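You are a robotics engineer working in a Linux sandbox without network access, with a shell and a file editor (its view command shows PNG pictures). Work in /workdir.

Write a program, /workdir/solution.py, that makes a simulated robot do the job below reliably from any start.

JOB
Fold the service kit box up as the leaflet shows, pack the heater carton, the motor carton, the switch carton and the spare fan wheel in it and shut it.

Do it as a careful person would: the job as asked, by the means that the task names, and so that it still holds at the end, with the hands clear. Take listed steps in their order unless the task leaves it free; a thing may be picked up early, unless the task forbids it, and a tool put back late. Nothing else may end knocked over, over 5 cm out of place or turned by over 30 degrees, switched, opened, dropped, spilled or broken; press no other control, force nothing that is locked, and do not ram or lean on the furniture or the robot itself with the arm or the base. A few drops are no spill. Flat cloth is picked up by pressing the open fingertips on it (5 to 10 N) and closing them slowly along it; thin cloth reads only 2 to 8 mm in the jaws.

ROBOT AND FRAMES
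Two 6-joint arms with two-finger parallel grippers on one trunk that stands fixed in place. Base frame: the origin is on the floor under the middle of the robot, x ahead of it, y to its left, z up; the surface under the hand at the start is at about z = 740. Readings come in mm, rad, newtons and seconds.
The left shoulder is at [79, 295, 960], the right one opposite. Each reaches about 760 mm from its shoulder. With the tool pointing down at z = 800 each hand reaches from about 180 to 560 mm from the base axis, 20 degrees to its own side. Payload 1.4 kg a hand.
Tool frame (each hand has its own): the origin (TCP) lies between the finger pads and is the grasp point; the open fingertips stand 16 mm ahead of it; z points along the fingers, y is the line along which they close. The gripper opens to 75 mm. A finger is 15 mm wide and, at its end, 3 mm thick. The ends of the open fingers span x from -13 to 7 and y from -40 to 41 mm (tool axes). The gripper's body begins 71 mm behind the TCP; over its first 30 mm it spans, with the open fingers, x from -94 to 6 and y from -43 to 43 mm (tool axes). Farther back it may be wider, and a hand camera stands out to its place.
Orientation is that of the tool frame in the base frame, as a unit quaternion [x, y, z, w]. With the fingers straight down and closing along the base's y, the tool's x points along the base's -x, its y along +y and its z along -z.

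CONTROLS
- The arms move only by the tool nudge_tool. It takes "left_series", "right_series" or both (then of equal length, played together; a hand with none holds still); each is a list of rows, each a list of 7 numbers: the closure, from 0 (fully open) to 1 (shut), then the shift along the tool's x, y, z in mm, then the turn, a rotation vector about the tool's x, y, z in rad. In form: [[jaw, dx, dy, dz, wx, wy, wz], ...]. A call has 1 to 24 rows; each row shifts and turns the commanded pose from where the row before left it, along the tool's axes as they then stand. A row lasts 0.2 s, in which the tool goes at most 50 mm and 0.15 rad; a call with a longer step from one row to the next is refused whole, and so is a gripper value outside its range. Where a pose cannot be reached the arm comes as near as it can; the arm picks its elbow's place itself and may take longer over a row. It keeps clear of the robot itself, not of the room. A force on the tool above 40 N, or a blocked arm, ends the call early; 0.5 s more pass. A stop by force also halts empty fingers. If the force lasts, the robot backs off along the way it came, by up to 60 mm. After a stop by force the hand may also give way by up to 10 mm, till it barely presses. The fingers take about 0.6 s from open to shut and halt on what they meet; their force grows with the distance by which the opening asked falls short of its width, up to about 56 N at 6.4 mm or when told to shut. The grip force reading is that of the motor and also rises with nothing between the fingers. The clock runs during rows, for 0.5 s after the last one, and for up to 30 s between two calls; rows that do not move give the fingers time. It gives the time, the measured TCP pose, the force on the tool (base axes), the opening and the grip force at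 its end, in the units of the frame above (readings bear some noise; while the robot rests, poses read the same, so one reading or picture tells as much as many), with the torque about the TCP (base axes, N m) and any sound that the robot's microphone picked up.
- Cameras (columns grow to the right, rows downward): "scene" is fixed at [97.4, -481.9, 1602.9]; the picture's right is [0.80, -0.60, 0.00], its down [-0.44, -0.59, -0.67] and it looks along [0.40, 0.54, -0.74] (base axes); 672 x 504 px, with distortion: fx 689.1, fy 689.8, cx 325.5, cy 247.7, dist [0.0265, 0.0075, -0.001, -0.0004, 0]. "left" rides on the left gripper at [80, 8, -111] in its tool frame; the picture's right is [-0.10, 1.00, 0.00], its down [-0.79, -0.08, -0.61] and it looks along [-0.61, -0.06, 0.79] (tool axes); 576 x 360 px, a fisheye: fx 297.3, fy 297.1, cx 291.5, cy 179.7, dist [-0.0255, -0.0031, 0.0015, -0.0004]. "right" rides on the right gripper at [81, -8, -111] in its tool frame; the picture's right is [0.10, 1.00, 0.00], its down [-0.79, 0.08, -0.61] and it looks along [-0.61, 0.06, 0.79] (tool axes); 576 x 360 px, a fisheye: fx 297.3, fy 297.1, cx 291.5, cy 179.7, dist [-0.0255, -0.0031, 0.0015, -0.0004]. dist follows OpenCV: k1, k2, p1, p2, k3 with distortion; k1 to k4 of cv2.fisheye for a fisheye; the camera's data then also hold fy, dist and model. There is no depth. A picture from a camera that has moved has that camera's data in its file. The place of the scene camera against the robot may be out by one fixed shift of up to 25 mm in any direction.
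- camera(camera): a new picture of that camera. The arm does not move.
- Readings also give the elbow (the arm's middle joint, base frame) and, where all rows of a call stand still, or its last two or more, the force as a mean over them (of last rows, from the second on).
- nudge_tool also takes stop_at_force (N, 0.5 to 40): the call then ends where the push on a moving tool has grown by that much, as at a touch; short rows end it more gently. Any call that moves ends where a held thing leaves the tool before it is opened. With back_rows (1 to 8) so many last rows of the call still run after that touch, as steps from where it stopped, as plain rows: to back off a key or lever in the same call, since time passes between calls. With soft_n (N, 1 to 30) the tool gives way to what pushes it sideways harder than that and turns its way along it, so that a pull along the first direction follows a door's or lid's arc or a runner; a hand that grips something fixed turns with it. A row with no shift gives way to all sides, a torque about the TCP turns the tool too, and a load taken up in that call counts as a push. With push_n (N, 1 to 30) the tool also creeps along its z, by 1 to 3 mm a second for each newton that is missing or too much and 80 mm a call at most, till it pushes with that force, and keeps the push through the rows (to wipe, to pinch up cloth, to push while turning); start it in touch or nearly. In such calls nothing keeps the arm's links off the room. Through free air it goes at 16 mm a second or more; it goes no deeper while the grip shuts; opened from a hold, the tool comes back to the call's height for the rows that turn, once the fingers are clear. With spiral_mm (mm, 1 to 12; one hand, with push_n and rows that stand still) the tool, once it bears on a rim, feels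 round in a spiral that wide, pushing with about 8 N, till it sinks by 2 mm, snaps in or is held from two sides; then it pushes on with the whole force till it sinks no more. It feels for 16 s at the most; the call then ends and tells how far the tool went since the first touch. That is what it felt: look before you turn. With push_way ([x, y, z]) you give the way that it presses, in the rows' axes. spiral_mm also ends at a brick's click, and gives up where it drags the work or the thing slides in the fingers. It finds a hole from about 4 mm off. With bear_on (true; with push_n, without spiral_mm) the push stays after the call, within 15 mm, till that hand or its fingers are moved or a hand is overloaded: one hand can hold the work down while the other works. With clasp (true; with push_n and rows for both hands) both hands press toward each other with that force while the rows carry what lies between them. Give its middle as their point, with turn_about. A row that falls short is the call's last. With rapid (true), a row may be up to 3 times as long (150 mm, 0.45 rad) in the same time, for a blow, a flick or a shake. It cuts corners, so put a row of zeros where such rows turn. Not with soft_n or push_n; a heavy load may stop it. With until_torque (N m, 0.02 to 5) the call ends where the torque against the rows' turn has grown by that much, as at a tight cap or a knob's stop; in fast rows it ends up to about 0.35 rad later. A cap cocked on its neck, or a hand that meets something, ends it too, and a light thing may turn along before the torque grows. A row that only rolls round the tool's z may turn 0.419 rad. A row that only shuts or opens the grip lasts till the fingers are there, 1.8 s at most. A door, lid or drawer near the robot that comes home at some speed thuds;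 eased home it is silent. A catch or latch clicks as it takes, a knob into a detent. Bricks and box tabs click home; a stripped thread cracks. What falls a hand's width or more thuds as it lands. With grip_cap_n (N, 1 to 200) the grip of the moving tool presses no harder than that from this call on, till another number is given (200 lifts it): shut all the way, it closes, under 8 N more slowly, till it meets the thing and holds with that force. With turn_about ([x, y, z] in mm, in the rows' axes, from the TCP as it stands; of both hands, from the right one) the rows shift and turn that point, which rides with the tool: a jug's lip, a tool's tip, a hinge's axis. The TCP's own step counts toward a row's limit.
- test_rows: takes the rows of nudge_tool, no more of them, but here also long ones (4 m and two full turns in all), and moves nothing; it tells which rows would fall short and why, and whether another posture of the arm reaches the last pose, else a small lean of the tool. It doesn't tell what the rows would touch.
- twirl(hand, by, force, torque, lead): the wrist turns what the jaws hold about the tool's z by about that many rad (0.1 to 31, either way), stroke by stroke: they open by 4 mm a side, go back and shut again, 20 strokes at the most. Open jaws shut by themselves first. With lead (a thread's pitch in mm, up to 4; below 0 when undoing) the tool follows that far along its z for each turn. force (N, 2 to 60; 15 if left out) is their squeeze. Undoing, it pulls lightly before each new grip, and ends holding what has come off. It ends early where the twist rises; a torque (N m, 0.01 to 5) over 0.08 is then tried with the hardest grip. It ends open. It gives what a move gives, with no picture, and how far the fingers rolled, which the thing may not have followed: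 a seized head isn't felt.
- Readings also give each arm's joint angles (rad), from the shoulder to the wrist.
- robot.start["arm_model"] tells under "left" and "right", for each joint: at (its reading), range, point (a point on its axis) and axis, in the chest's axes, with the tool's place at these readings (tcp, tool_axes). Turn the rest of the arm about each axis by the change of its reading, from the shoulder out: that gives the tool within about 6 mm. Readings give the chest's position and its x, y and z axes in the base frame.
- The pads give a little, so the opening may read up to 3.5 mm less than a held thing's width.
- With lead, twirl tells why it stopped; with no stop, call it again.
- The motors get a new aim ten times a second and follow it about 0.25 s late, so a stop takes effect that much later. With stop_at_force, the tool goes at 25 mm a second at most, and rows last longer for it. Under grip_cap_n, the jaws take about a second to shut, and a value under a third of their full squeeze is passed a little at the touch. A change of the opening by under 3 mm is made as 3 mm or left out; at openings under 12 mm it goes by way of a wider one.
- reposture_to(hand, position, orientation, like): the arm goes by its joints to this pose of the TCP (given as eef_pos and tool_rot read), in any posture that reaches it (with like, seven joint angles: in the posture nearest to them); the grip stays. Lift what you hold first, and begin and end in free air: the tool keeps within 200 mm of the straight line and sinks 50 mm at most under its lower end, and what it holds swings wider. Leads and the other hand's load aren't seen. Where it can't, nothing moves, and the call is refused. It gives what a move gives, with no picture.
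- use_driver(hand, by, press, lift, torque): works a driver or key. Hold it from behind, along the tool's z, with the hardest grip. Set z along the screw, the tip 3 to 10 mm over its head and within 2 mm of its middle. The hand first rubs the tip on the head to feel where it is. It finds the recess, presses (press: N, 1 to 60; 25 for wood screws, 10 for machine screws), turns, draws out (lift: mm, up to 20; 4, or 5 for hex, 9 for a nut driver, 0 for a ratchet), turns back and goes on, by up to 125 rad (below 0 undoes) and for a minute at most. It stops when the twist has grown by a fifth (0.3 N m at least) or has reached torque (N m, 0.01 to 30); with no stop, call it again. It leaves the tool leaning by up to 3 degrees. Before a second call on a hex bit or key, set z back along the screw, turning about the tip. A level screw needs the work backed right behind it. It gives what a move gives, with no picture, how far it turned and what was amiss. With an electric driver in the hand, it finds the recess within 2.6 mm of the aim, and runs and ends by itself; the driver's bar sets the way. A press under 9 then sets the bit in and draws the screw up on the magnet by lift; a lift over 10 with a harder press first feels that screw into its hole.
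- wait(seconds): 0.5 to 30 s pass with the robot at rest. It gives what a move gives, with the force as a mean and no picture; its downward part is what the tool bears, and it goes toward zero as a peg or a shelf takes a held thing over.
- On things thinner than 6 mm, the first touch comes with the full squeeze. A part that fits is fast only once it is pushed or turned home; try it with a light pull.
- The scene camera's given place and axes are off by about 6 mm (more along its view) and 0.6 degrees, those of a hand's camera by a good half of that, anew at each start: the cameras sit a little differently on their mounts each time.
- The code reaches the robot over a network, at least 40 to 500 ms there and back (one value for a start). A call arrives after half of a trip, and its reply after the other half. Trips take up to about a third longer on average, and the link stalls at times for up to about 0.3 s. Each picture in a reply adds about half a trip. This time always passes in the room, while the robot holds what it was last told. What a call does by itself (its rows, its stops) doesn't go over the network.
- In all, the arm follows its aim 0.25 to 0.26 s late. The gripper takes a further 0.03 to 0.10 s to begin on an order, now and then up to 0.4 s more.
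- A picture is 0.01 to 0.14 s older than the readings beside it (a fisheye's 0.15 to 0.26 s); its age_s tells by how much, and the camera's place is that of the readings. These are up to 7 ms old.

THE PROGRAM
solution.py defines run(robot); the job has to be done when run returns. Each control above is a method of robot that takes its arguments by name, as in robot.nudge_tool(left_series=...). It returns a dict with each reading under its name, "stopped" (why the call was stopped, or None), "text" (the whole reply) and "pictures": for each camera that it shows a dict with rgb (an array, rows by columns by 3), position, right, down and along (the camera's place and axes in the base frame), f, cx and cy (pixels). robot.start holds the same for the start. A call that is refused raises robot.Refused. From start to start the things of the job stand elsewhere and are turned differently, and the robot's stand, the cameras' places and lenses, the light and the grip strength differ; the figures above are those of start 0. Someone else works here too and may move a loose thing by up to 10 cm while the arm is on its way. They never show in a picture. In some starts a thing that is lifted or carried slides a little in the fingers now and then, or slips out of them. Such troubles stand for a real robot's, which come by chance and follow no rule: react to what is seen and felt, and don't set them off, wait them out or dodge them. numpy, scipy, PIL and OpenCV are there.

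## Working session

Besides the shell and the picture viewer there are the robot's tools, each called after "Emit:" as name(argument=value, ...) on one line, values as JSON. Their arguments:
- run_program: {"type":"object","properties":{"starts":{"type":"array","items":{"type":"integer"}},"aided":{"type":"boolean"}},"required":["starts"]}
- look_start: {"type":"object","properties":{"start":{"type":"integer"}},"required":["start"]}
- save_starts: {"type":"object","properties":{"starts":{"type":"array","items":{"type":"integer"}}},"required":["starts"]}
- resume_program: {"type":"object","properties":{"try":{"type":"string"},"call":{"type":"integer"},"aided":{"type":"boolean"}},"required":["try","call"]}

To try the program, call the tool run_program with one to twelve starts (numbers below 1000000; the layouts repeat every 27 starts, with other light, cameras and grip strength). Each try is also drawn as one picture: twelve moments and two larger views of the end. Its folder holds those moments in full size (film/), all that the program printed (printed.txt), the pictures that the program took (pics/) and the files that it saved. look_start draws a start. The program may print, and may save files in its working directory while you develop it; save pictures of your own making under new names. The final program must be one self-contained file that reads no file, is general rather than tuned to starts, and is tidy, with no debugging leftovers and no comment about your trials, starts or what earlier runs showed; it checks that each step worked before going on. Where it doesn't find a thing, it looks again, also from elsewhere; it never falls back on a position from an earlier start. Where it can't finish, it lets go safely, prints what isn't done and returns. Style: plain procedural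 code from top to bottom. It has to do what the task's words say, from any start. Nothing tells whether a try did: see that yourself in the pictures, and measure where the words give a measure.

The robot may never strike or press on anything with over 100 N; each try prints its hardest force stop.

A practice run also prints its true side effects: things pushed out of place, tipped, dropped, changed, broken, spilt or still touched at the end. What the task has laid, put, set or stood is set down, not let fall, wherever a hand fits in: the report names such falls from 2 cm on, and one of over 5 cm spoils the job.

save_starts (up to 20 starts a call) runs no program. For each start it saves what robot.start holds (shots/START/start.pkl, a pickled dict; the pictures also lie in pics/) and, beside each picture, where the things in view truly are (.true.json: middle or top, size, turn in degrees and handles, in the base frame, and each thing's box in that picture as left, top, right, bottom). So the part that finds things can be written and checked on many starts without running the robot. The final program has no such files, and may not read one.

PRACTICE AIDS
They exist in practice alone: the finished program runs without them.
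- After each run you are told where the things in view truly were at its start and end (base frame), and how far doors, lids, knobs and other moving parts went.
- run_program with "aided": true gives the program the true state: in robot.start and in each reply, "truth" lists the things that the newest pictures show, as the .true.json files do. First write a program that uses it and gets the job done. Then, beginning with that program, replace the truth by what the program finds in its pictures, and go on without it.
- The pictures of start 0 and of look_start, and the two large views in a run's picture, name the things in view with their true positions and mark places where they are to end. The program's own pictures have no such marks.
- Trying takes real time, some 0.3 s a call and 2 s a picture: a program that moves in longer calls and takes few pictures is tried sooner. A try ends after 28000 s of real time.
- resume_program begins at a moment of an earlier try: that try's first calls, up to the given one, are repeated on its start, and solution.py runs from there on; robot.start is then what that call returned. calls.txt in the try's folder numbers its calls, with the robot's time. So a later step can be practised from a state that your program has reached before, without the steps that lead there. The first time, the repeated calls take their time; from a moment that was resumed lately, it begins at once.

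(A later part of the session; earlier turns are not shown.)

```bash
cd /workdir; cat dev/kin.py dev/box.py dev/lib.py
```

```text
import numpy as np
from scipy.spatial.transform import Rotation as Ro
SIDE={'left':1,'right':-1}
LO=np.array([-2.58,-1.536,0.035,-1.536,-1.536,-2.059]); HI=np.array([2.58,2.059,3.054,1.536,1.536,2.059])
def unit(v):
    v=np.asarray(v,float); return v/np.linalg.norm(v)
def ik(hand,p,R):
    """joint angles (left-arm signs), reach reserve, and joint places"""
    base=np.array([60.,300.*SIDE[hand],960.])
    w=p-166.2*R[:,2]-44.4*R[:,0]-base
    yaw=np.arctan2(w[1],w[0]); e=np.array([np.cos(yaw),np.sin(yaw),0]); a=np.array([-e[1],e[0],0]); up=np.array([0,0,1.])
    z=R[:,2]; j5=np.arcsin(np.clip(z@a,-1,1)); s=np.arctan2(z@e,z[2])%(2*np.pi)
    d=np.sin(s)*e+np.cos(s)*up
    x0=np.cross(a,d)
    j6=np.arctan2(R[:,0]@np.cross(z,x0),R[:,0]@x0)
    k=w-74*d-20*e; r,h=k@e,k[2]; L=np.hypot(r,h)
    c=np.clip((L*L-264**2-252.3**2)/(2*264*252.3),-1,1); b=np.arccos(c)
    j2=np.arctan2(r,h)-np.arctan2(252.3*np.sin(b),264+252.3*c); j3=b+0.2402
    q=np.array([-yaw,j2,j3,s-j2-j3,j5,-j6])
    sh=base+20*e
    return q,516.3-L,[sh,sh+264*(np.sin(j2)*e+np.cos(j2)*up),base+w-74*d,base+w]
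def margin(hand,p,R):
    q,res,_=ik(hand,p,R)
    return min(np.min(q-LO),np.min(HI-q),res/100)
def frame(z,x):
    z=unit(z); x=np.asarray(x,float); x=unit(x-z*(x@z)); return np.array([x,np.cross(z,x),z]).T
def rot(axis,deg): return Ro.from_rotvec(unit(axis)*np.radians(deg)).as_matrix()
def fk(hand,q):
    """tool pose, and the axes and points of the joints"""
    base=np.array([60.,300.*SIDE[hand],960.]); up=np.array([0,0,1.])
    e=np.array([np.cos(q[0]),-np.sin(q[0]),0]); a=np.array([-e[1],e[0],0])
    dr=lambda t:np.sin(t)*e+np.cos(t)*up
    p2=base+20*e; p3=p2+264*dr(q[1]); p4=p3+252.3*dr(q[1]+q[2]-0.2402); d=dr(q[1]+q[2]+q[3]); w=p4+74*d
    x0=np.cross(a,d); z=d*np.cos(q[4])+a*np.sin(q[4]); x=x0*np.cos(q[5])-np.cross(z,x0)*np.sin(q[5])
    R=np.array([x,np.cross(z,x),z]).T
    return w+166.2*z+44.4*x,R,np.array([-up,a,a,a,-x0,-z]),np.array([base,p2,p3,p4,w,w])
def jac(hand,q,p):
    _,_,ax,pt=fk(hand,q); return np.vstack([np.cross(ax,(p-pt)/1000).T,ax.T])
import numpy as np, cv2
from scipy.spatial.transform import Rotation as Ro
TH=3.0
def mirror(half): return half+[(-x,y) for x,y in half[::-1]]
# name: (parent, hinge point, hinge axis, outline in the flat blank)
PANELS={'floor':(None,None,None,mirror([(86.5,-69),(86.5,69)])),
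 'front':('floor',(0,-69),(-1,0),mirror([(86.5,-118),(86.5,-69)])),
 'top':('front',(0,-118),(-1,0),mirror([(82.5,-125),(82.5,-118)])),
 'inner':('top',(0,-125),(-1,0),mirror([(30,-170),(31.5,-173),(62.5,-173),(64,-170),(80,-170),(82,-125)])),
 'back':('floor',(0,69),(1,0),mirror([(85.5,69),(85.5,118)])),
 'lid':('back',(0,118),(1,0),mirror([(82,118),(82,246)])),
 'flap':('lid',(0,246),(1,0),mirror([(77,246),(65.5,286)]))}
for s,n in ((1,'R'),(-1,'L')):
    m=lambda pts:[(s*x,y) for x,y in pts][::s]
    PANELS['side'+n]=('floor',(s*86.5,0),(0,-s),m([(86.5,-65.5),(135,-65.5),(135,65.5),(86.5,65.5)]))
    PANELS['fear'+n]=('side'+n,(0,-65.5),(-1,0),m([(88.5,-124),(123,-124),(133.5,-103),(133.5,-65.5),(88.5,-65.5)]))
    PANELS['bear'+n]=('side'+n,(0,65.5),(1,0),m([(88.5,65.5),(133.5,65.5),(133.5,101),(123,121),(88.5,121)]))
    PANELS['wing'+n]=('lid',(s*82,0),(0,-s),m([(82,124),(91,127),(101,135),(112,150),(122,169),(122,224),(82,239)]))
SLOTS=[[(s*x,y) for x,y in [(29,-62.5),(29,-58),(65,-58),(65,-62.5)]][::s] for s in (1,-1)]
import json, os, re
from scipy.optimize import least_squares
class S: pass
HANDS=('left','right'); UP=np.array([0,0,1.]); EX=np.array([1.,0,0]); EY=np.array([0,1.,0]); TABLE=740.
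def log(*a): print(*a,file=S.log); S.log.flush()
def keep(r):
    if r.get('truth') is not None: S.truth={t['name'].replace('service kit box ',''):t for t in r['truth']}
def read(h): return np.array(S.r[h+'_eef_pos'],float),Ro.from_quat(S.r[h+'_tool_rot']).as_matrix()
def true_of(h,q,cal):
    p,R=fk(h,q+cal[:6])[:2]; return p+cal[6:],R
def now(h): return true_of(h,ik(h,*read(h))[0],S.cal[h])
def joints(h,p,R): return ik(h,p-S.cal[h][6:],R)[0]-S.cal[h][:6]
def opening(h): return S.r[h+'_opening']
def short(n): return ''.join(w[0] for w in n.split())+(n[-2] if n.endswith('wall') else '')
def status(tag):
    b=S.truth.get('service kit box',{})
    ang=' '.join(f"{short(n)}={t['now']:.0f}" for n,t in S.truth.items() if 'now' in t and abs(t['now'])>0.6 and abs(t['now']-S.shown.get(n,0))>.6)
    S.shown.update({n:t['now'] for n,t in S.truth.items() if 'now' in t and abs(t['now']-S.shown.get(n,0))>.6})
    o,B=S.box
    hs=' '.join(f"{h[0]}:{np.round(B.T@(now(h)[0]+16*now(h)[1][:,2]-o)).astype(int).tolist()} e{np.round(B.T@(now(h)[0]-S.want[h][0])).astype(int).tolist()} F{np.round(B.T@S.r[h+'_force']).astype(int).tolist()} o{opening(h):.0f} g{S.r[h+'_finger_force']:.0f}" for h in S.show).replace(', ',',')
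    bx=f"{' '.join(str(int(x)) for x in b.get('centre',[]))} y{b.get('yaw',0):.0f} t{b.get('tilt')}"
    ex=[l for l in S.r['text'].split('\n') if not l.startswith(('time_s','left_','right_','chest','left joints allow','right joints allow','stopped in row','stops so far'))]
    log(f"#{S.n} {tag} {hs} | {bx if bx!=S.bx else ''} {ang}"+(f" STOP {S.r['stopped'][:160]}" if S.r['stopped'] else '')+''.join('\n      >> '+l for l in ex)); S.bx=bx
def call(name,**kw):
    r=getattr(S.robot,name)(**kw); S.n+=1; keep(r)
    if name not in('camera','test_rows'): S.r=r
    return r
def way(p,R,w=None,F=None,at=None): return (np.array(p,float),R,w,F,at)
def inbox(p,R,w=None,F=None,at=None):
    o,B=S.box; return way(o+B@p,B@R,w,None if F is None else B@F,None if at is None else o+B@at)
def command(h,t):
    p,R,w,F,at=t; q=joints(h,p,R)
    if F is not None:
        at=p+16*R[:,2] if at is None else at
        q=q+jac(h,q+S.cal[h][:6],at-S.cal[h][6:]).T@np.r_[F[:3],F[3:] if len(F)>3 else (0,0,0)]/KP
    return fk(h,q)[:2]
def move(tag='',step=25,turn=0.12,again=2,**kw):
    ways={h:kw.pop(h) for h in HANDS if h in kw}
    ways={h:([w] if isinstance(w,tuple) else w) for h,w in ways.items()}
    m=max(len(w) for w in ways.values()); rows={h:[] for h in ways}; poses={h:[] for h in ways}
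    cur={h:(*S.cmd[h],S.jaw[h]) for h in ways}
    for i in range(m):
        seg={}; n=1
        for h,w in ways.items():
            t=w[min(i,len(w)-1)]; p,R,j=cur[h]; S.want[h]=t
            t=(*command(h,t),j if t[2] is None else float(np.clip(1-t[2]/75,0,1)))
            v=Ro.from_matrix(R.T@t[1]).as_rotvec(); seg[h]=(t,v)
            n=max(n,int(np.ceil(np.linalg.norm(t[0]-p)/step-1e-6)),int(np.ceil(np.linalg.norm(v)/turn-1e-6)))
        for h,(t,v) in seg.items():
            p,R,j=cur[h]; Rk=R
            for k in range(1,n+1):
                rows[h].append([float(x) for x in (np.clip(j+(t[2]-j)*k/n,0,1),*(Rk.T@(t[0]-p)/n),*(v/n))]); Rk=R@Ro.from_rotvec(v*k/n).as_matrix()
                poses[h].append((p+(t[0]-p)*k/n,Rk))
            cur[h]=t
    for h in ways:
        mg=min(margin(h,*q) for q in poses[h])
        if mg<0.02: log('   MARGIN',tag,h,round(mg,2),np.round(ik(h,*min(poses[h],key=lambda q:margin(h,*q)))[0],2))
    N=len(next(iter(rows.values())))
    for a in range(0,N,24):
        r=call('nudge_tool',**{h+'_series':rows[h][a:a+24] for h in ways},**kw)
        for h in ways:
            e=min(a+24,N)-1; S.cmd[h]=poses[h][e]; S.jaw[h]=rows[h][e][0]
        if r['stopped'] or 'out of reach' in r['text']:
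            status(tag)
            if not r['stopped']:
                k=a+int(re.search(r'row (\d+)',r['text'][r['text'].index('out of reach'):])[1])-1
                for h in ways: S.cmd[h]=poses[h][k]; S.want[h]=way(*now(h)); S.dirty.add(h)
                return
            if not again: dump(); raise RuntimeError('stopped')
            for h in HANDS: S.cmd[h]=read(h)
            S.dirty=set(HANDS)
            return move(tag+'+',step,turn,again-1,**{h:[S.want[h]]*2 for h in HANDS},**kw)
    status(tag)
def resync(h):
    if h in S.dirty:
        S.dirty.discard(h); p,R=S.cmd[h]; call('reposture_to',hand=h,position=p.tolist(),orientation=Ro.from_matrix(R).as_quat().tolist()); status('resync')
def swing(tag,step=40,**ways):
    out={}
    for h in ways: resync(h)
    for h,t in ways.items():
        q0=joints(h,*S.want[h][:2]); q1=joints(h,*t[:2]); out[h]=[way(*true_of(h,q0+(q1-q0)*k/6,S.cal[h]),t[2]) for k in range(1,7)]
    move(tag,step=step,turn=.145,**out)
    for h in ways:
        if tag=='home': S.dirty.add(h); resync(h)
def wait(s=0.5,tag='wait'): call('wait',seconds=s); status(tag)
def pic(c): return call('camera',camera=c)['pictures'][c]
KEEP=('cal','mount','cmd','jaw','want','box','ang','n','shown','F','K','items','dirty','tipped')
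def dump(name=None):
    pickle.dump({k:getattr(S,k,None) for k in KEEP},open(f'state_{name or S.n}.pkl','wb')); log('   DUMP',name,S.n)
def begin(robot,state=None):
    S.robot=robot; S.r=robot.start; S.log=open('log.txt','w'); S.n=0; S.truth={}; S.show=HANDS; S.shown={}; S.dirty=set(); S.tipped=False; S.bx=''; keep(S.r)
    if state:
        for k,v in pickle.loads(state).items(): setattr(S,k,v)
        S.dirty=S.dirty or set()
        return
    S.cal={h:np.zeros(9) for h in HANDS}; S.cmd={h:read(h) for h in HANDS}; S.jaw={h:0. for h in HANDS}; S.want={h:way(*read(h)) for h in HANDS}; S.mount={}; S.ang={}
    for h in HANDS:
        R,p,q=calibrate(h,robot.start['pictures'][h]); S.mount[h]=(R,p); log(h,np.round(p-MOUNT[h][1],1),round(q,2))
    b=S.truth['service kit box']; S.box=(np.array([*b['centre'][:2],TABLE]),rot(UP,b['yaw']))
def look(h,skip=(),ranges=(25,12,6,3,3)):
    c=pic(h); o,B=S.box; Rm,pm=S.mount[h]; p,R=now(h)
    Rc,pc,good,r=flatfit(c,B.T@R@Rm,B.T@(p+R@pm-o),outline(skip=skip),ranges)
    Rb=Rc@Rm.T; pb=pc-Rb@pm; B=R@Rb.T; S.box=(p-B@pb,B); w=opening(h)/2
    log('   look',h[0],good.sum(),round(np.median(abs(r[good])),2),'tips',*[np.round(pb+Rb@[0,s*w,16],1).tolist() for s in (1,-1)],'box',np.round(S.box[0],1),np.round(np.degrees(B[:2,2]),1),round(np.degrees(np.arctan2(B[1,0],B[0,0])),1))
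    return pb,Rb
def home(h,w=75): return way([300,330*SIDE[h],930],frame(-UP,-EX),w)
def pointing(h,p,lean,side=0,roll=0):
    rad=unit([p[0]-60,p[1]-300*SIDE[h],0]); return frame(-UP+rad*np.tan(np.radians(lean))+np.cross(UP,rad)*np.tan(np.radians(side)),rot(UP,roll)@-rad)
def calibrate_arms():
    seen=[]; o0,B0=S.box
    swing('home',left=home('left'),right=home('right'))
    for h in HANDS:
        S.show=(h,); mid=o0+B0@[0,55,0]
        for lean,side,roll,z in ((10,0,0,150),(30,25,-60,100),(5,-25,60,100),(35,-10,20,70)):
            p=mid+[0,50*SIDE[h],z]; R=pointing(h,p,lean,side*SIDE[h],roll*SIDE[h])
            while margin(h,p,R)<.15: p=p-unit([p[0]-60,p[1]-300*SIDE[h],0])*10
            swing('cal',**{h:way(p,R)}); seen.append((h,ik(h,*read(h))[0],*look(h)))
        swing('home',**{h:home(h)})
    def res(x):
        o=o0+[x[0],x[1],0]; B=Ro.from_rotvec(UP*x[2]).as_matrix()@B0; r=[x[3:]/np.tile([.02,.02,.02,.05,.05,.05,12,12,5],2)]
        for h,q,pb,Rb in seen:
            p,R=true_of(h,q,x[3:].reshape(2,9)[HANDS.index(h)]); r+=[(o+B@pb-p)/1.,Ro.from_matrix(B@Rb@R.T).as_rotvec()/.005]
        for h,cal in zip(HANDS,x[3:].reshape(2,9)):
            p,R=home(h)[:2]; r.append((true_of(h,ik(h,p,R)[0],cal)[0]-p)/5)
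        return np.concatenate(r)
    s=least_squares(res,np.zeros(21),x_scale='jac'); x=s.x
    S.cal=dict(zip(HANDS,x[3:].reshape(2,9))); S.box=(o0+[x[0],x[1],0],Ro.from_rotvec(UP*x[2]).as_matrix()@B0)
    for h in HANDS: S.want[h]=way(*true_of(h,ik(h,*S.cmd[h])[0],S.cal[h])); log(h,np.round(np.degrees(S.cal[h][:6]),1),np.round(S.cal[h][6:],1))
    log('cal rms',round(np.sqrt(np.mean(s.fun[18:]**2)),2),np.round(x[:3],2))
def tip(p,R,w=None,F=None): return way(np.asarray(p,float)-16*R[:,2],R,w,F)
def tip_now(h): p,R=now(h); return p+16*R[:,2]
def drag(o1,yaw1):
    o,B=S.box; yaw0=np.degrees(np.arctan2(B[1,0],B[0,0])); d=(yaw1-yaw0+180)%360-180
    spots={S.F:np.array([0,-45,3.]),S.K:np.array([0,165,3.])}; S.show=HANDS
    def spot(h,t,z=0):
        p=o+(o1-o)*t+rot(UP,yaw0+d*t+1e-9)@spots[h]; p[2]=TABLE+3+z; return p
    at=lambda h,p,P=0,shift=0:tip(p+shift,pointing(h,p,25),0,-UP*P)
    swing('over',**{h:at(h,spot(h,0,70)) for h in HANDS}); move('down',**{h:at(h,spot(h,0,14)) for h in HANDS})
    move('press',step=4,**{h:[at(h,spot(h,0,0)),at(h,spot(h,0,0),5)] for h in HANDS})
    for h in HANDS: spots[h]=rot(UP,-yaw0+1e-9)@(tip_now(h)-o)
    n=int(max(np.linalg.norm(o1-o),abs(d)*2)/20)+1
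    move('drag',step=8,**{h:[at(h,spot(h,k/n),5) for k in range(1,n+1)] for h in HANDS}); shift={h:np.zeros(3) for h in HANDS}
    for i in range(4):
        e={h:(spot(h,1)-tip_now(h))*[1,1,0] for h in HANDS}
        if max(map(np.linalg.norm,e.values()))<4: break
        for h in HANDS: shift[h]+=e[h]
        move('more',step=6,**{h:at(h,spot(h,1),5,shift[h]) for h in HANDS})
    move('lift',step=8,**{h:[at(h,tip_now(h),5),at(h,tip_now(h)),at(h,tip_now(h)+UP*15)] for h in HANDS})
    move('up',**{h:at(h,tip_now(h)+UP*70) for h in HANDS})
    S.box=(o1,rot(UP,yaw1))
def hinge(name):
    _,pt,ax,poly=PANELS[name]; ax=np.array([*ax,0.]); out=np.cross(UP,ax)
    return np.array([*pt,1.5]),ax,out,max(np.array([[*q,0] for q in poly])@out)-np.array([*pt,0])@out-3*(name=="inner")

def passable(*jobs):
    """jobs: (hand, ways), done one after the other"""
    rows={h:[] for h in HANDS}; cur=dict(S.cmd)
    for h,ways in jobs:
        q0=joints(h,*S.want[h][:2]); q1=joints(h,*ways[0][:2])
        for p,R in [command(h,way(*true_of(h,q0+(q1-q0)*k,S.cal[h]))) for k in (.33,.66)]+[command(h,t) for t in ways]:
            rows[h].append([.5,*map(float,cur[h][1].T@(p-cur[h][0])),*map(float,Ro.from_matrix(cur[h][1].T@R).as_rotvec())]); rows[other(h)].append([.5]+[0.]*6); cur[h]=(p,R)
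    text=call('test_rows',**{h+'_series':rows[h] for h in HANDS})['text']
    if 'fall short' in text: log('     no:',text[:150])
    return 'fall short' not in text
def choose(options):
    return next((o for o in options[:12] if passable(o[1:3])),options[0])
```

```bash
cd /workdir; cat dev/geo.py; sed -n 1,190p dev/ops.py
```

```text
from scipy.spatial.distance import cdist
def poses(ang):
    T={'floor':(np.eye(3),np.zeros(3))}
    for n,(par,pt,ax,_) in PANELS.items():
        if par:
            R=rot([*ax,0],ang.get(n,0)); c=np.array([*pt,1.5]); T[n]=(T[par][0]@R,T[par][1]+T[par][0]@(c-R@c))
    if S.tipped:
        R,t=T['back']; T={n:(R.T@a,R.T@(b-t)) for n,(a,b) in T.items()}
    return T
def hand_shape():
    P=[]
    for s in (1,-1):
        for z,t,x0 in [(16,3,-7),(8,4.5,-13),(0,6,-18),(-10,7.5,-25),(-20,12,-31),(-30,16,-38),(-40,20,-46),(-50,24,-56),(-64,24,-70)]:
            for x in np.linspace(x0,5,max(2,int((5-x0)/14)+1)): P+=[(x,0,z,s),(x,s*t*(1 if x>-10 else .7),z,s)]
    P+=[(x,y,z,0) for x in np.linspace(-94,6,6) for y in np.linspace(-46,46,6) for z in (-71,-101)]
    P+=[(-44+36*np.cos(a),36*np.sin(a),z,0) for z in (-120,-145,-170,-195) for a in np.arange(0,6.28,.63)]
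    P+=[(x,0,-125,0) for x in (10,30,50)]+[(88+20*i,26*j,-121+20*k,0) for i in(-1,0,1) for j in(-1,0,1) for k in(-1,0,1)]
    return np.array(P,float)
HAND=hand_shape()
def hand_points(t):
    p,R,w=t[:3]; return p+(HAND[:,:3]+np.outer(HAND[:,3],[0,w/2,0]))@R.T
def arm_points(h,t):
    J=ik(h,*t[:2])[2]; ring=np.r_[np.eye(3),-np.eye(3)]*38
    return np.vstack([hand_points(t)]+[a+(b-a)*k+ring for a,b,n in ((J[1],J[2],8),(J[2],J[3],3)) for k in np.linspace(0,1,n)])
def polydist(q,poly):
    a=np.array(poly,float); b=np.roll(a,-1,0); d=b-a
    t=np.clip(((q[:,None]-a)*d).sum(2)/(d*d).sum(1),0,1); e=np.linalg.norm(q[:,None]-a-t[...,None]*d,axis=2).min(1)
    cr=((a[:,1]>q[:,None,1])!=(b[:,1]>q[:,None,1]))&(q[:,None,0]<a[:,0]+(q[:,None,1]-a[:,1])*d[:,0]/np.where(d[:,1]==0,1,d[:,1]))
    return np.where(cr.sum(1)%2==1,0,e)
def card_gap(P,ang,skip=()):
    o,B=S.box; P=(P-o)@B; gap=99
    for n,(Rn,tn) in poses(ang).items():
        q=(P-tn)@Rn; q=q[abs(q[:,2])<30]
        if n not in skip and len(q): gap=min(gap,np.hypot(polydist(q[:,:2],PANELS[n][3]),q[:,2]-1.5).min()-1.5)
    return gap
def reach(h,t):
    m=9
    for p,R in [t[:2]]+([command(h,t)] if t[3] is not None else []):
        q,res,J=ik(h,p,R); P=hand_points((p,R,40)); m=min(m,np.min(q-LO),np.min(HI-q),res/100,(min(J[2][0],J[3][0])-165)/200,np.min(P[:,0]+25*(HAND[:,0]>55)-np.interp(P[:,2],[850,930],[178,150]))/150)
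    m=min(m,(120-np.linalg.norm(p-t[0]))/100,(.36-Ro.from_matrix(R@t[1].T).magnitude())*3)
    return min(m,(hand_points(t)[HAND[:,2]<-45,2].min()-TABLE)/100)
def ranked(options,least=0.):
    """options: (hand, ways, penalty, data); best first, as (score, hand, ways, data)"""
    out=[(min(.3,min(reach(h,t) for t in ways)),pen,h,ways,d) for h,ways,pen,d in options]
    return sorted([(m-pen,h,ways,d) for m,pen,h,ways,d in out if m>least],key=lambda o:-o[0])
BALLS=np.array([(0,0,0,-200,30),(0,0,0,-144,30),(0,0,0,-80,26),(1,0,0,-67,49),(1,-75,-8,-16,26),(1,-85,-13,19,13),(1,-85,19,-15,15),(1,-81,13,14,17),(1,-50,0,-2,32),(2,-2,0,4,36),(2,0,0,60,22),
 (3,-95,-52,-63,12),(3,-95,54,-66,12),(3,-50,-50,-65,9),(3,-50,57,-55,11),(3,-7,-64,-65,7),(3,-3,65,-65,7),(3,-50,0,-38,12),(3,-8,0,-10,12),(3,4,0,8,15),(3,93,0,-127,10),(3,87,0,-104,7),(3,35,0,-117,9)],float)
def balls(h,p,R):
    q,_,J=ik(h,p,R); a=np.array([np.sin(q[0]),np.cos(q[0]),0]); u,d=unit(J[2]-J[1]),unit(J[3]-J[2]); x=np.cross(a,d)
    O=np.array([J[2],J[3],J[3],p]); A=np.array([np.c_[np.cross(a,u),a,u],np.c_[x,a,d],np.c_[x,np.cross(R[:,2],x),R[:,2]],R]); k=BALLS[:,0].astype(int)
    return np.c_[O[k]+np.einsum('kij,kj->ki',A[k],BALLS[:,1:4]),BALLS[:,4]]
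def swept(h,ways):
    return np.vstack([balls(h,*command(h,way(*t[:2]))) for t in ways]+[balls(h,*command(h,t)) for t in ways if t[3] is not None])
def apart(A,B): return (cdist(A[:,:3],B[:,:3])-A[:,3,None]-B[:,3]).min()
def pair(work,holds):
    """the best working option with the best holding option that keeps clear of it"""
    both=[]; pts=[swept(k[1],k[2][:1]) for k in holds[:400]]
    for w in work[:30]:
        A=swept(w[1],w[2])
        for k,P in zip(holds,pts):
            if k[1]!=w[1]:
                gap=min(70,apart(A,P)); both.append((min(w[0],k[0],(gap-15)/100)+.2*(w[0]+k[0]+gap/300),w,k,gap))
    both.sort(key=lambda b:-b[0])
    best=next((b for b in both[:10] if passable((b[2][1],b[2][2][::-1]),b[1][1:3])),both[0])
    log('   pair',round(best[0],2),round(best[1][0],2),best[1][1],round(best[2][0],2),best[2][3],np.round(best[3]))
    return best[1:3]
import itertools
TRUE={'sideR':'right side','sideL':'left side','flap':'lid flap','wingR':'right lid wing','wingL':'left lid wing','fearR':'right front ear','fearL':'left front ear','bearR':'right back ear','bearL':'left back ear','front':'front wall','top':'wall top','inner':'inner wall','back':'back wall','lid':'lid'}
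def tang(n): return S.truth[TRUE[n]]['now']
def btip(p,R,w=None,F=None): return inbox(np.asarray(p,float)-16*R[:,2],R,w,F)
def scoop_pose(name,at,R0,a,tilt,w,P=0,dz=0,wc=None,share=0):
    c,ax,out,L=hinge(name); A=np.array([*at,3.+dz+6*abs(R0[2,0])])-out*a; T=rot(ax,tilt); R=T@R0
    return inbox(A+T@out*w/2-16*R[:,2],R,w if wc is None else wc,P*unit(-UP+.45*R[:,2]*(tilt>10)),A+T@out*w*share)
def push_pose(name,at,R0,phi,lam,s,Fr=0,Ft=0,off=(0,0),w=30):
    """the outer finger's tip `s` past the panel's edge"""
    c,ax,out,L=hinge(name); T=rot(ax,phi); Q=rot(ax,-lam); R=Q@R0
    p=np.array([*at,1.5])+T@(out*L-UP*1.5)-s*rot(ax,max(phi,90-lam))@out+out*off[0]+UP*off[1]
    return inbox(p-Q@out*w/2-16*R[:,2],R,w,-T@out*Fr+T@UP*Ft,p)
def upright(name,lean,flip):
    c,ax,out,L=hinge(name); return rot(out,lean)@frame(-UP,flip*ax)
def truebox():
    b=S.truth.get('service kit box')
    if b and not S.tipped: S.box=(np.array([b['centre'][0]+2,b['centre'][1]+.8,TABLE]),rot(UP,b['yaw']))
    for n,y in (('back wall',69),('lid',118)):
        if S.tipped and n in S.truth:
            t=S.truth[n]; B=rot(UP,np.degrees(np.arctan2(t['axis'][1],t['axis'][0]))); S.box=(np.array([t['pivot'][0]+2,t['pivot'][1]+.8,TABLE])-B@[0,y,0],B)
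    S.ang.update({n:tang(n) for n in TRUE if TRUE[n] in S.truth})
def go_home(h):
    if np.linalg.norm(S.want[h][0]-home(h)[0])>15: swing('home',**{h:home(h)})
def other(h): return HANDS[h=='left']
def press_pose(h,at,shape,P=0,dz=0,F=0):
    o,B=S.box; p=o+B@at; R=pointing(h,p,*shape); return tip(p+UP*(dz+4*np.hypot(*R[:2,2])),R,0,P*unit(-UP+.2*R[:,2])+F if P else None)
def holds(h,spots,P=20,skip=('floor',)):
    """spots: (place, penalty)"""
    opts=ranked([(h,[press_pose(h,np.array(at),(l,s,r),P),press_pose(h,np.array(at),(l,s,r),dz=70)],pen+(l+abs(s))/900,(np.array(at),(l,s,r),P)) for at,pen in spots for l in (10,25,40) for s in (-40,-20,0,20,40) for r in (0,-55,55,-105,105)])
    return [o for o in opts if card_gap(hand_points(o[2][0]),S.ang,skip)>8]
def hold(h,at,shape,P=20):
    swing('over',**{h:press_pose(h,at,shape,dz=75)}); move('near',**{h:press_pose(h,at,shape,dz=12)})
    move('hold',step=5,**{h:[press_pose(h,at,shape),press_pose(h,at,shape,P)]})
def retract(h,dz=70,w=None):
    p,R=S.want[h][:2]; move('up',step=15,**{h:[way(p,R,w),way(p+UP*dz,R)]})
def scoops(name,spots,hands=HANDS):
    L=hinge(name)[3]; opts=[]
    for h,at,l,f,top in itertools.product(hands,spots,range(-30,31,6),(1,-1),(48,42,36)):
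        ways=[scoop_pose(name,at,upright(name,l,f),*x) for x in ((10,-3,L+17,0,60),(0,-3,L,20),(0,top,L,16))]
        opts.append((h,ways,abs(l)/400+(48-top)/120,(at,l,f,top)))
    return [o for o in ranked(opts)[:60] if min(card_gap(hand_points(t)[HAND[:,2]<-25],S.ang,(name,)) for t in o[2])>6]
def tilt_now(h,name):
    c,ax,out,L=hinge(name); y=S.box[1].T@now(h)[1][:,1]; y*=np.sign(y@out); return np.degrees(np.arctan2(y[2],y@out))
def ratchet(h,name,at,lean,flip,top,goal=55,high=0):
    c,ax,out,L=hinge(name); R0=upright(name,lean,flip); P=lambda *x,**k:scoop_pose(name,at,R0,*x,**k); S.show=(h,)
    swing('over',**{h:P(10,0,L+17,0,70+high)})
    if high: move('down',step=10,**{h:[P(40,0,L+17,0,high+20),P(18,0,L+17,0,high/2),P(10,0,L+17,0,12)]})
    for k in range(8):
        f=S.ang.get(name,0); w=L*np.cos(np.radians(f+3))+3*np.sin(np.radians(f)); t=top
        if f>goal: break
        log('  stroke',round(f),round(t))
        move('down',step=5,**{h:[P(8,-3,w+17,0,8),P(8,-3,w+17),P(8,-3,w+17,20,share=.35)]})
        if f<10:
            wc=L-6; move('close',step=2,grip_cap_n=200,**{h:[P(8-k*2,-3,L+8-k*2,20,wc=L+9-k*3,share=.35) for k in range(5)]})
        else:
            wc=0; move('close',step=4,grip_cap_n=15,**{h:[P(2,-3,w+2,19,wc=0,share=.2)]*6}); w=opening(h)
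        move('tilt',step=4,turn=.045,**{h:[P(0,6,w,20,wc=wc),P(0,t*.55,w,19,wc=wc),P(0,t,w,16,wc=wc)]}); pic(h); status(''); w=opening(h)
        e=min(L+17,w+45)
        move('ease',step=8,turn=.07,**{h:[P(0,t-20,w,8,wc=wc),P(0,t-20,w,2,wc=w+4),P(5,t-22,e,0,6),P(8,0,e,0,14)]}); pic(h); truebox(); status('')
    retract(h,65)
def fork_pose(name,at,R0,phi,r,t,w,F=0,psi=0,wc=None,centred=False,dz=0):
    """the outer finger's tip on the panel's outer face at radius r"""
    c,ax,out,L=hinge(name); Q=rot(ax,phi); T=rot(ax,t); R=T@R0
    b=np.array([*at,1.5])+Q@(out*r-UP*1.5*(not centred))+T@UP*6*abs(R0[2,0])+UP*dz
    return inbox(b-T@out*w/2*(not centred)-16*R[:,2],R,w if wc is None else wc,rot(ax,-psi)@-UP*F,b)
def landing(name,far):
    L=hinge(name)[3]; r=L-14; f=np.radians(far); d=np.array([L+12+r*np.cos(f)+1.5*np.sin(f),r*np.sin(f)-1.5*np.cos(f)-1.5])
    return r,np.degrees(np.arctan2(d[1],d[0])),np.hypot(*d)
def forks(name,spots,far,hands=HANDS):
    opts=[]; r,t,w=landing(name,far)
    for h,at,l,f in itertools.product(hands,spots,range(-30,31,6),(1,-1)):
        P=lambda *x,**k:fork_pose(name,at,upright(name,l,f),*x,**k)
        opts.append((h,[P(75,r,-8,40,centred=True,dz=40),P(75,r,-8,40,3,centred=True),P(130,r,40,3,13,18),P(far,r,t,w,20,5)],abs(l)/300,(at,l,f)))
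    return [o for o in ranked(opts)[:60] if min(card_gap(hand_points(t)[HAND[:,2]<-25],S.ang,(name,)) for t in o[2])>6]
def overfold(h,name,at,lean,flip,far):
    R0=upright(name,lean,flip); P=lambda *x,**k:fork_pose(name,at,R0,*x,**k); S.show=(h,); L=hinge(name)[3]
    f=S.ang[name]; r,t,w=landing(name,far); t0=max(f-90,-8)
    swing('over',**{h:P(f,r+4,t0,40,centred=True,dz=45)})
    move('down',step=12,**{h:P(f,r+4,t0,40,centred=True,dz=-7)})
    move('pinch',step=4,grip_cap_n=200,**{h:[P(f,r,t0,20,centred=True),P(f,r,t0,8,centred=True),P(90+t0,r,t0,0,centred=True),P(90+t0,r,t0,0,4,centred=True)]})
    move('tilt',step=5,turn=.06,**{h:[P(90+x,r,x,3,p,psi,wc=0) for x,p,psi in ((10,6,0),(22,9,5),(33,12,12),(40,13,18))]}); pic(h); status('')
    move('lay',step=4,turn=.05,**{h:[P(130+(far-130)*k,r,40+(t-40)*k,3+(w-3)*k,13+7*k,18-13*k) for k in (.25,.5,.75,1,1)]}); pic(h); status('')
    Q=lambda *x:scoop_pose(name,at,R0,L+12,*x)
    move('ease',step=6,turn=.07,**{h:[Q(t,w+8,20),Q(t,w+20,18),Q(12,62,14),Q(5,75,10),Q(5,75,0),Q(0,75,0,L+25)]}); pic(h); truebox(); status('')
def finger_points():
    Z=np.arange(16,-50,-2.); zs=[-50,-40,-30,-20,-10,0,8,16]
    T=np.interp(Z,zs,[24,20,16,11.5,7.5,5.6,4.2,2.8]); X=np.interp(Z,zs,[-54,-45,-38,-31,-25,-19,-13,-5])
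    return np.array([(x,s*t*k,z-16) for z,t,x0 in zip(Z,T,X) for x,k in ((5,1),(x0/2,1),(x0,.7)) for s in (1,-1)])
FINGER=finger_points()
def torque(name,deg):
    poly=np.array(PANELS[name][3]); ax=np.array(PANELS[name][2]); length=np.ptp(poly@ax)
    return .0023*length*np.radians(min(deg,.35*deg+10.4))
def push_way(name,ang,q,R,Fn=0,gap=0,Fx=0,shape=FINGER):
    """shut fingertips against the outer face of a panel at the blank's point q"""
    Rn,tn=poses(ang)[name]; P=np.array([*q,0.])+shape@R.T@Rn
    on=polydist(P[:,:2],PANELS[name][3])<.5; P=P[on]; i=P[:,2].argmax(); off=P[i,2]
    at=tn+Rn@(P[i]-UP*off); c=tn+Rn@np.array([*q,-off-gap])
    return inbox(c-16*R[:,2],R,0,Rn[:,2]*Fn+Fx,at)
def lifted(t,dz): return way(t[0]+UP*dz,t[1],t[2])
def ear_ways(name,R,far):
    s=1 if name[-1]=='R' else -1; side='side'+name[-1]; q=(s*106.5,(65.5+42)*(1 if name[0]=='b' else -1)); f=S.ang.get(name,0); sg=S.ang[side]
    A=lambda th:{**S.ang,name:th,side:sg+np.interp(th,[0,30,90,150],[0,6,0,-6])}
    first=push_way(name,{**S.ang},q,R,gap=10)
    arc=[push_way(name,A(th),q,R,torque(name,th)/.042) for th in np.linspace(f,far,int((far-f)/15)+2)]
    back=[push_way(name,A(th),q,R,0,g) for th,g in ((far-25,0),(far-50,2),(80,8))]
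    return [lifted(first,75),first],arc,back+[lifted(back[-1],70)]
SHAPES=[(l,s,r) for l in (0,12,24) for s in (-15,0,15) for r in (0,-50,50,-100,100)]
def shaped(h,q,shape): o,B=S.box; return B.T@pointing(h,o+B@q,*shape)
def ear_options(name,h,far):
    c=np.array([86.5*(1 if name[-1]=='R' else -1),65.5*(1 if name[0]=='b' else -1),0]); opts=[]
    for shape in SHAPES:
        R=shaped(h,c,shape); a,b,d=ear_ways(name,R,far)
        opts.append((h,[a[0],b[0],b[len(b)//2],b[-1]],(shape[0]+abs(shape[1]))/200+.15*(1-R[:,0]@[-np.sign(c[0])*.2,-np.sign(c[1]),0]),R))
    return ranked(opts)
def settle(h,t,tol=2.5,n=3):
    shift=np.zeros(3)
    for i in range(n):
        e=t[0]-now(h)[0]
        if np.linalg.norm(e)<tol: break
        shift+=e; move('settle',step=5,**{h:way(t[0]+shift,*t[1:])})
def trace(tag,h,ways,per=1,gain=.8,pics=(),**kw):
    shift=np.zeros(3)
    for i in range(0,len(ways),per):
        part=ways[i:i+per]; move(tag,**{h:[way(t[0]+shift,*t[1:]) for t in part]},**kw)
        e=part[-1][0]-now(h)[0]; shift=shift+gain*e; shift*=min(1,30/np.linalg.norm(shift))
        log('        | err',np.round(-S.box[1].T@e).astype(int).tolist(),'shift',np.round(S.box[1].T@shift).astype(int).tolist())
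        if pics: pic(h); status('')
    return shift
def fold_ear(h,name,R,far):
    a,b,d=ear_ways(name,R,far); S.show=HANDS
    swing('over',**{h:a[0]}); move('down',step=15,**{h:a[1]}); S.show=(h,)
    k=len(b)*6//10; move('arc',step=8,**{h:b[:k]}); pic(h); status('')
    move("arc",step=8,**{h:b[k:]}); pic(h); status('')
    move('back',step=15,**{h:d}); pic(h); truebox(); status('')

def fold_ways(name,at,R,far):
    c,ax,out,L=hinge(name); r=L-18; q=(np.array([*at,0])+out*r)[:2]; f=S.ang[name]; A=lambda th:{**S.ang,name:th}
    first=push_way(name,A(f),q,R,gap=12)
    arc=[push_way(name,A(th),q,R,torque(name,th)/np.interp(th,[90,115],[L,r])*850*min(1,(th-f)/(th-.65*(th-16)))) for th in np.linspace(f,far,int((far-f)/12)+2)]
    rest=.65*(far-16); back=[push_way(name,A(far+(rest-far)*k),q,R,torque(name,far)/r*1000*max(0,.8-k),g) for k,g in ((.33,0),(.66,2),(1,10))]
    return [lifted(first,70),first],arc,back+[lifted(back[-1],60)]
def fold_options(name,spots,far,hands=HANDS):
    opts=[]; out=hinge(name)[2]
    for h,at,shape in itertools.product(hands,spots,SHAPES):
        R=shaped(h,np.array([*at,0]),shape); a,b,d=fold_ways(name,at,R,far)
        opts.append((h,[a[0],b[0],b[len(b)//2],b[-1]],(shape[0]+abs(shape[1]))/200+.1*(1+R[:,0]@out),(at,R)))
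    return ranked(opts)
def fold(h,name,at,R,far):
    a,b,d=fold_ways(name,at,R,far); S.show=HANDS
    swing('over',**{h:a[0]}); move('down',step=15,**{h:a[1]}); S.show=(h,)
    trace('arc',h,b+b[-1:],per=2 if len(b)%2 else 2,step=8,pics=True)
    move('back',step=12,**{h:d}); pic(h); truebox(); status('')
def roll_ways(R0,x):
    ax=-EX; out=-EY; ways=[]; f=S.ang['inner']+S.ang['top']
    for t1,t2,t3,rho,tilt,w in ((0,0,f,34,45,0),(15,7,f+16,29,45,0),(35,10,50,24,45,0),(55,11,52,22,45,0),(73,11,54,22,45,14),(84,12,60,24,38,46),(86,12,74,31,26,-5),(87,12,86,37,14,-3)):
        ang={**S.ang,'front':t1,'top':t2,'inner':t3}; T=rot(ax,-tilt); R=T@R0
        shape=FINGER*[1,1,1] if w>=0 else np.c_[FINGER[:,0],np.where(FINGER[:,1]*(R0[:,1]@out)>0,0,FINGER[:,1]),FINGER[:,2]]
        t=push_way('inner',ang,(x,-125-rho),R,min(torque('front',t1)/(rho+7+49*np.cos(np.radians(t2+t3)))*1000 if t2+t3<80 else 99,torque('inner',t3)*.45/rho*1000),shape=shape); o,B=S.box
        a=B.T@(t[0]-o)+16*R[:,2]; F=B.T@t[3]
        if w<0: w=(a[1]+70.5-w)/np.cos(np.radians(tilt)); F[1]=max(F[1],0)+2
        ways.append(inbox(a+T@out*w/2-16*R[:,2],R,w,F,a))
    first=way(ways[0][0]+S.box[1]@[0,-18,0],*ways[0][1:3])
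    return [lifted(first,60),first],ways
def roll_options(hands=HANDS,xs=(0,)):
    opts=[]
    for h,l,f,x in itertools.product(hands,range(-24,25,8),(1,-1),xs):
        R0=upright('inner',l,f); a,b=roll_ways(R0,x); opts.append((h,[a[1],b[3],b[6],b[-1]],abs(l)/200+abs(x)/1000,(R0,x)))
    return ranked(opts)
def roll(h,R0,x):
    a,b=roll_ways(R0,x); S.show=HANDS
    swing('over',**{h:a[0]}); move('down',step=8,**{h:a[1]}); S.show=(h,)
    trace('roll',h,b,step=6,turn=.08,grip_cap_n=200,pics=True,gain=.7)
def straddle(R0,x,t2,beta,rho,F,gap=1,tilt=0,wc=None):
    b=np.radians(beta); T=rot(-EX,-tilt); R=T@R0
    a=np.array([x,-69+7*np.sin(np.radians(t2))+rho*np.cos(b)+1.5*np.sin(b),50.5+7*np.cos(np.radians(t2))-rho*np.sin(b)+1.5*np.cos(b)])
    w=(a[1]+70.5+gap)/np.cos(np.radians(tilt))
    return inbox(a-T@EY*w/2-16*R[:,2],R,w if wc is None else wc,-UP*F,a)
def nudge_side(h,name):
    s=1 if name[-1]=='R' else -1; opts=[]; q=(s*(86.5+32),-35)
    for shape in SHAPES:
        R=shaped(h,np.array([*q,0]),shape); P=lambda th,*x:push_way(name,{**S.ang,name:th},q,R,*x)
        first=P(S.ang[name],0,12); opts.append((h,[lifted(first,70),first,P(92,3),P(78,0,12),lifted(P(78,0,12),70)],(shape[0]+abs(shape[1]))/200,0))
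    return ranked(opts)
def nudge(h,w):
    swing('over',**{h:w[0]}); move('nudge',step=10,**{h:w[1:3]+w[2:3]}); pic(h); status(''); move('back',step=15,**{h:w[3:]}); pic(h); truebox(); status('')
def heel(x,sx,lam,z,w,F=0):
    R=rot(EY,-sx*lam+1e-9)@frame(-UP,EX*sx); a=np.array([x,-65.,z]); c=a+R@[-90,0,-87]
    return inbox(a-16*R[:,2],R,w,-UP*F,c)
def carry(h,o1,yaw1):
    o,B=S.box; p,R=now(h); d=(yaw1-np.degrees(np.arctan2(B[1,0],B[0,0]))+180)%360-180; o1=np.array([*o1,TABLE])
```

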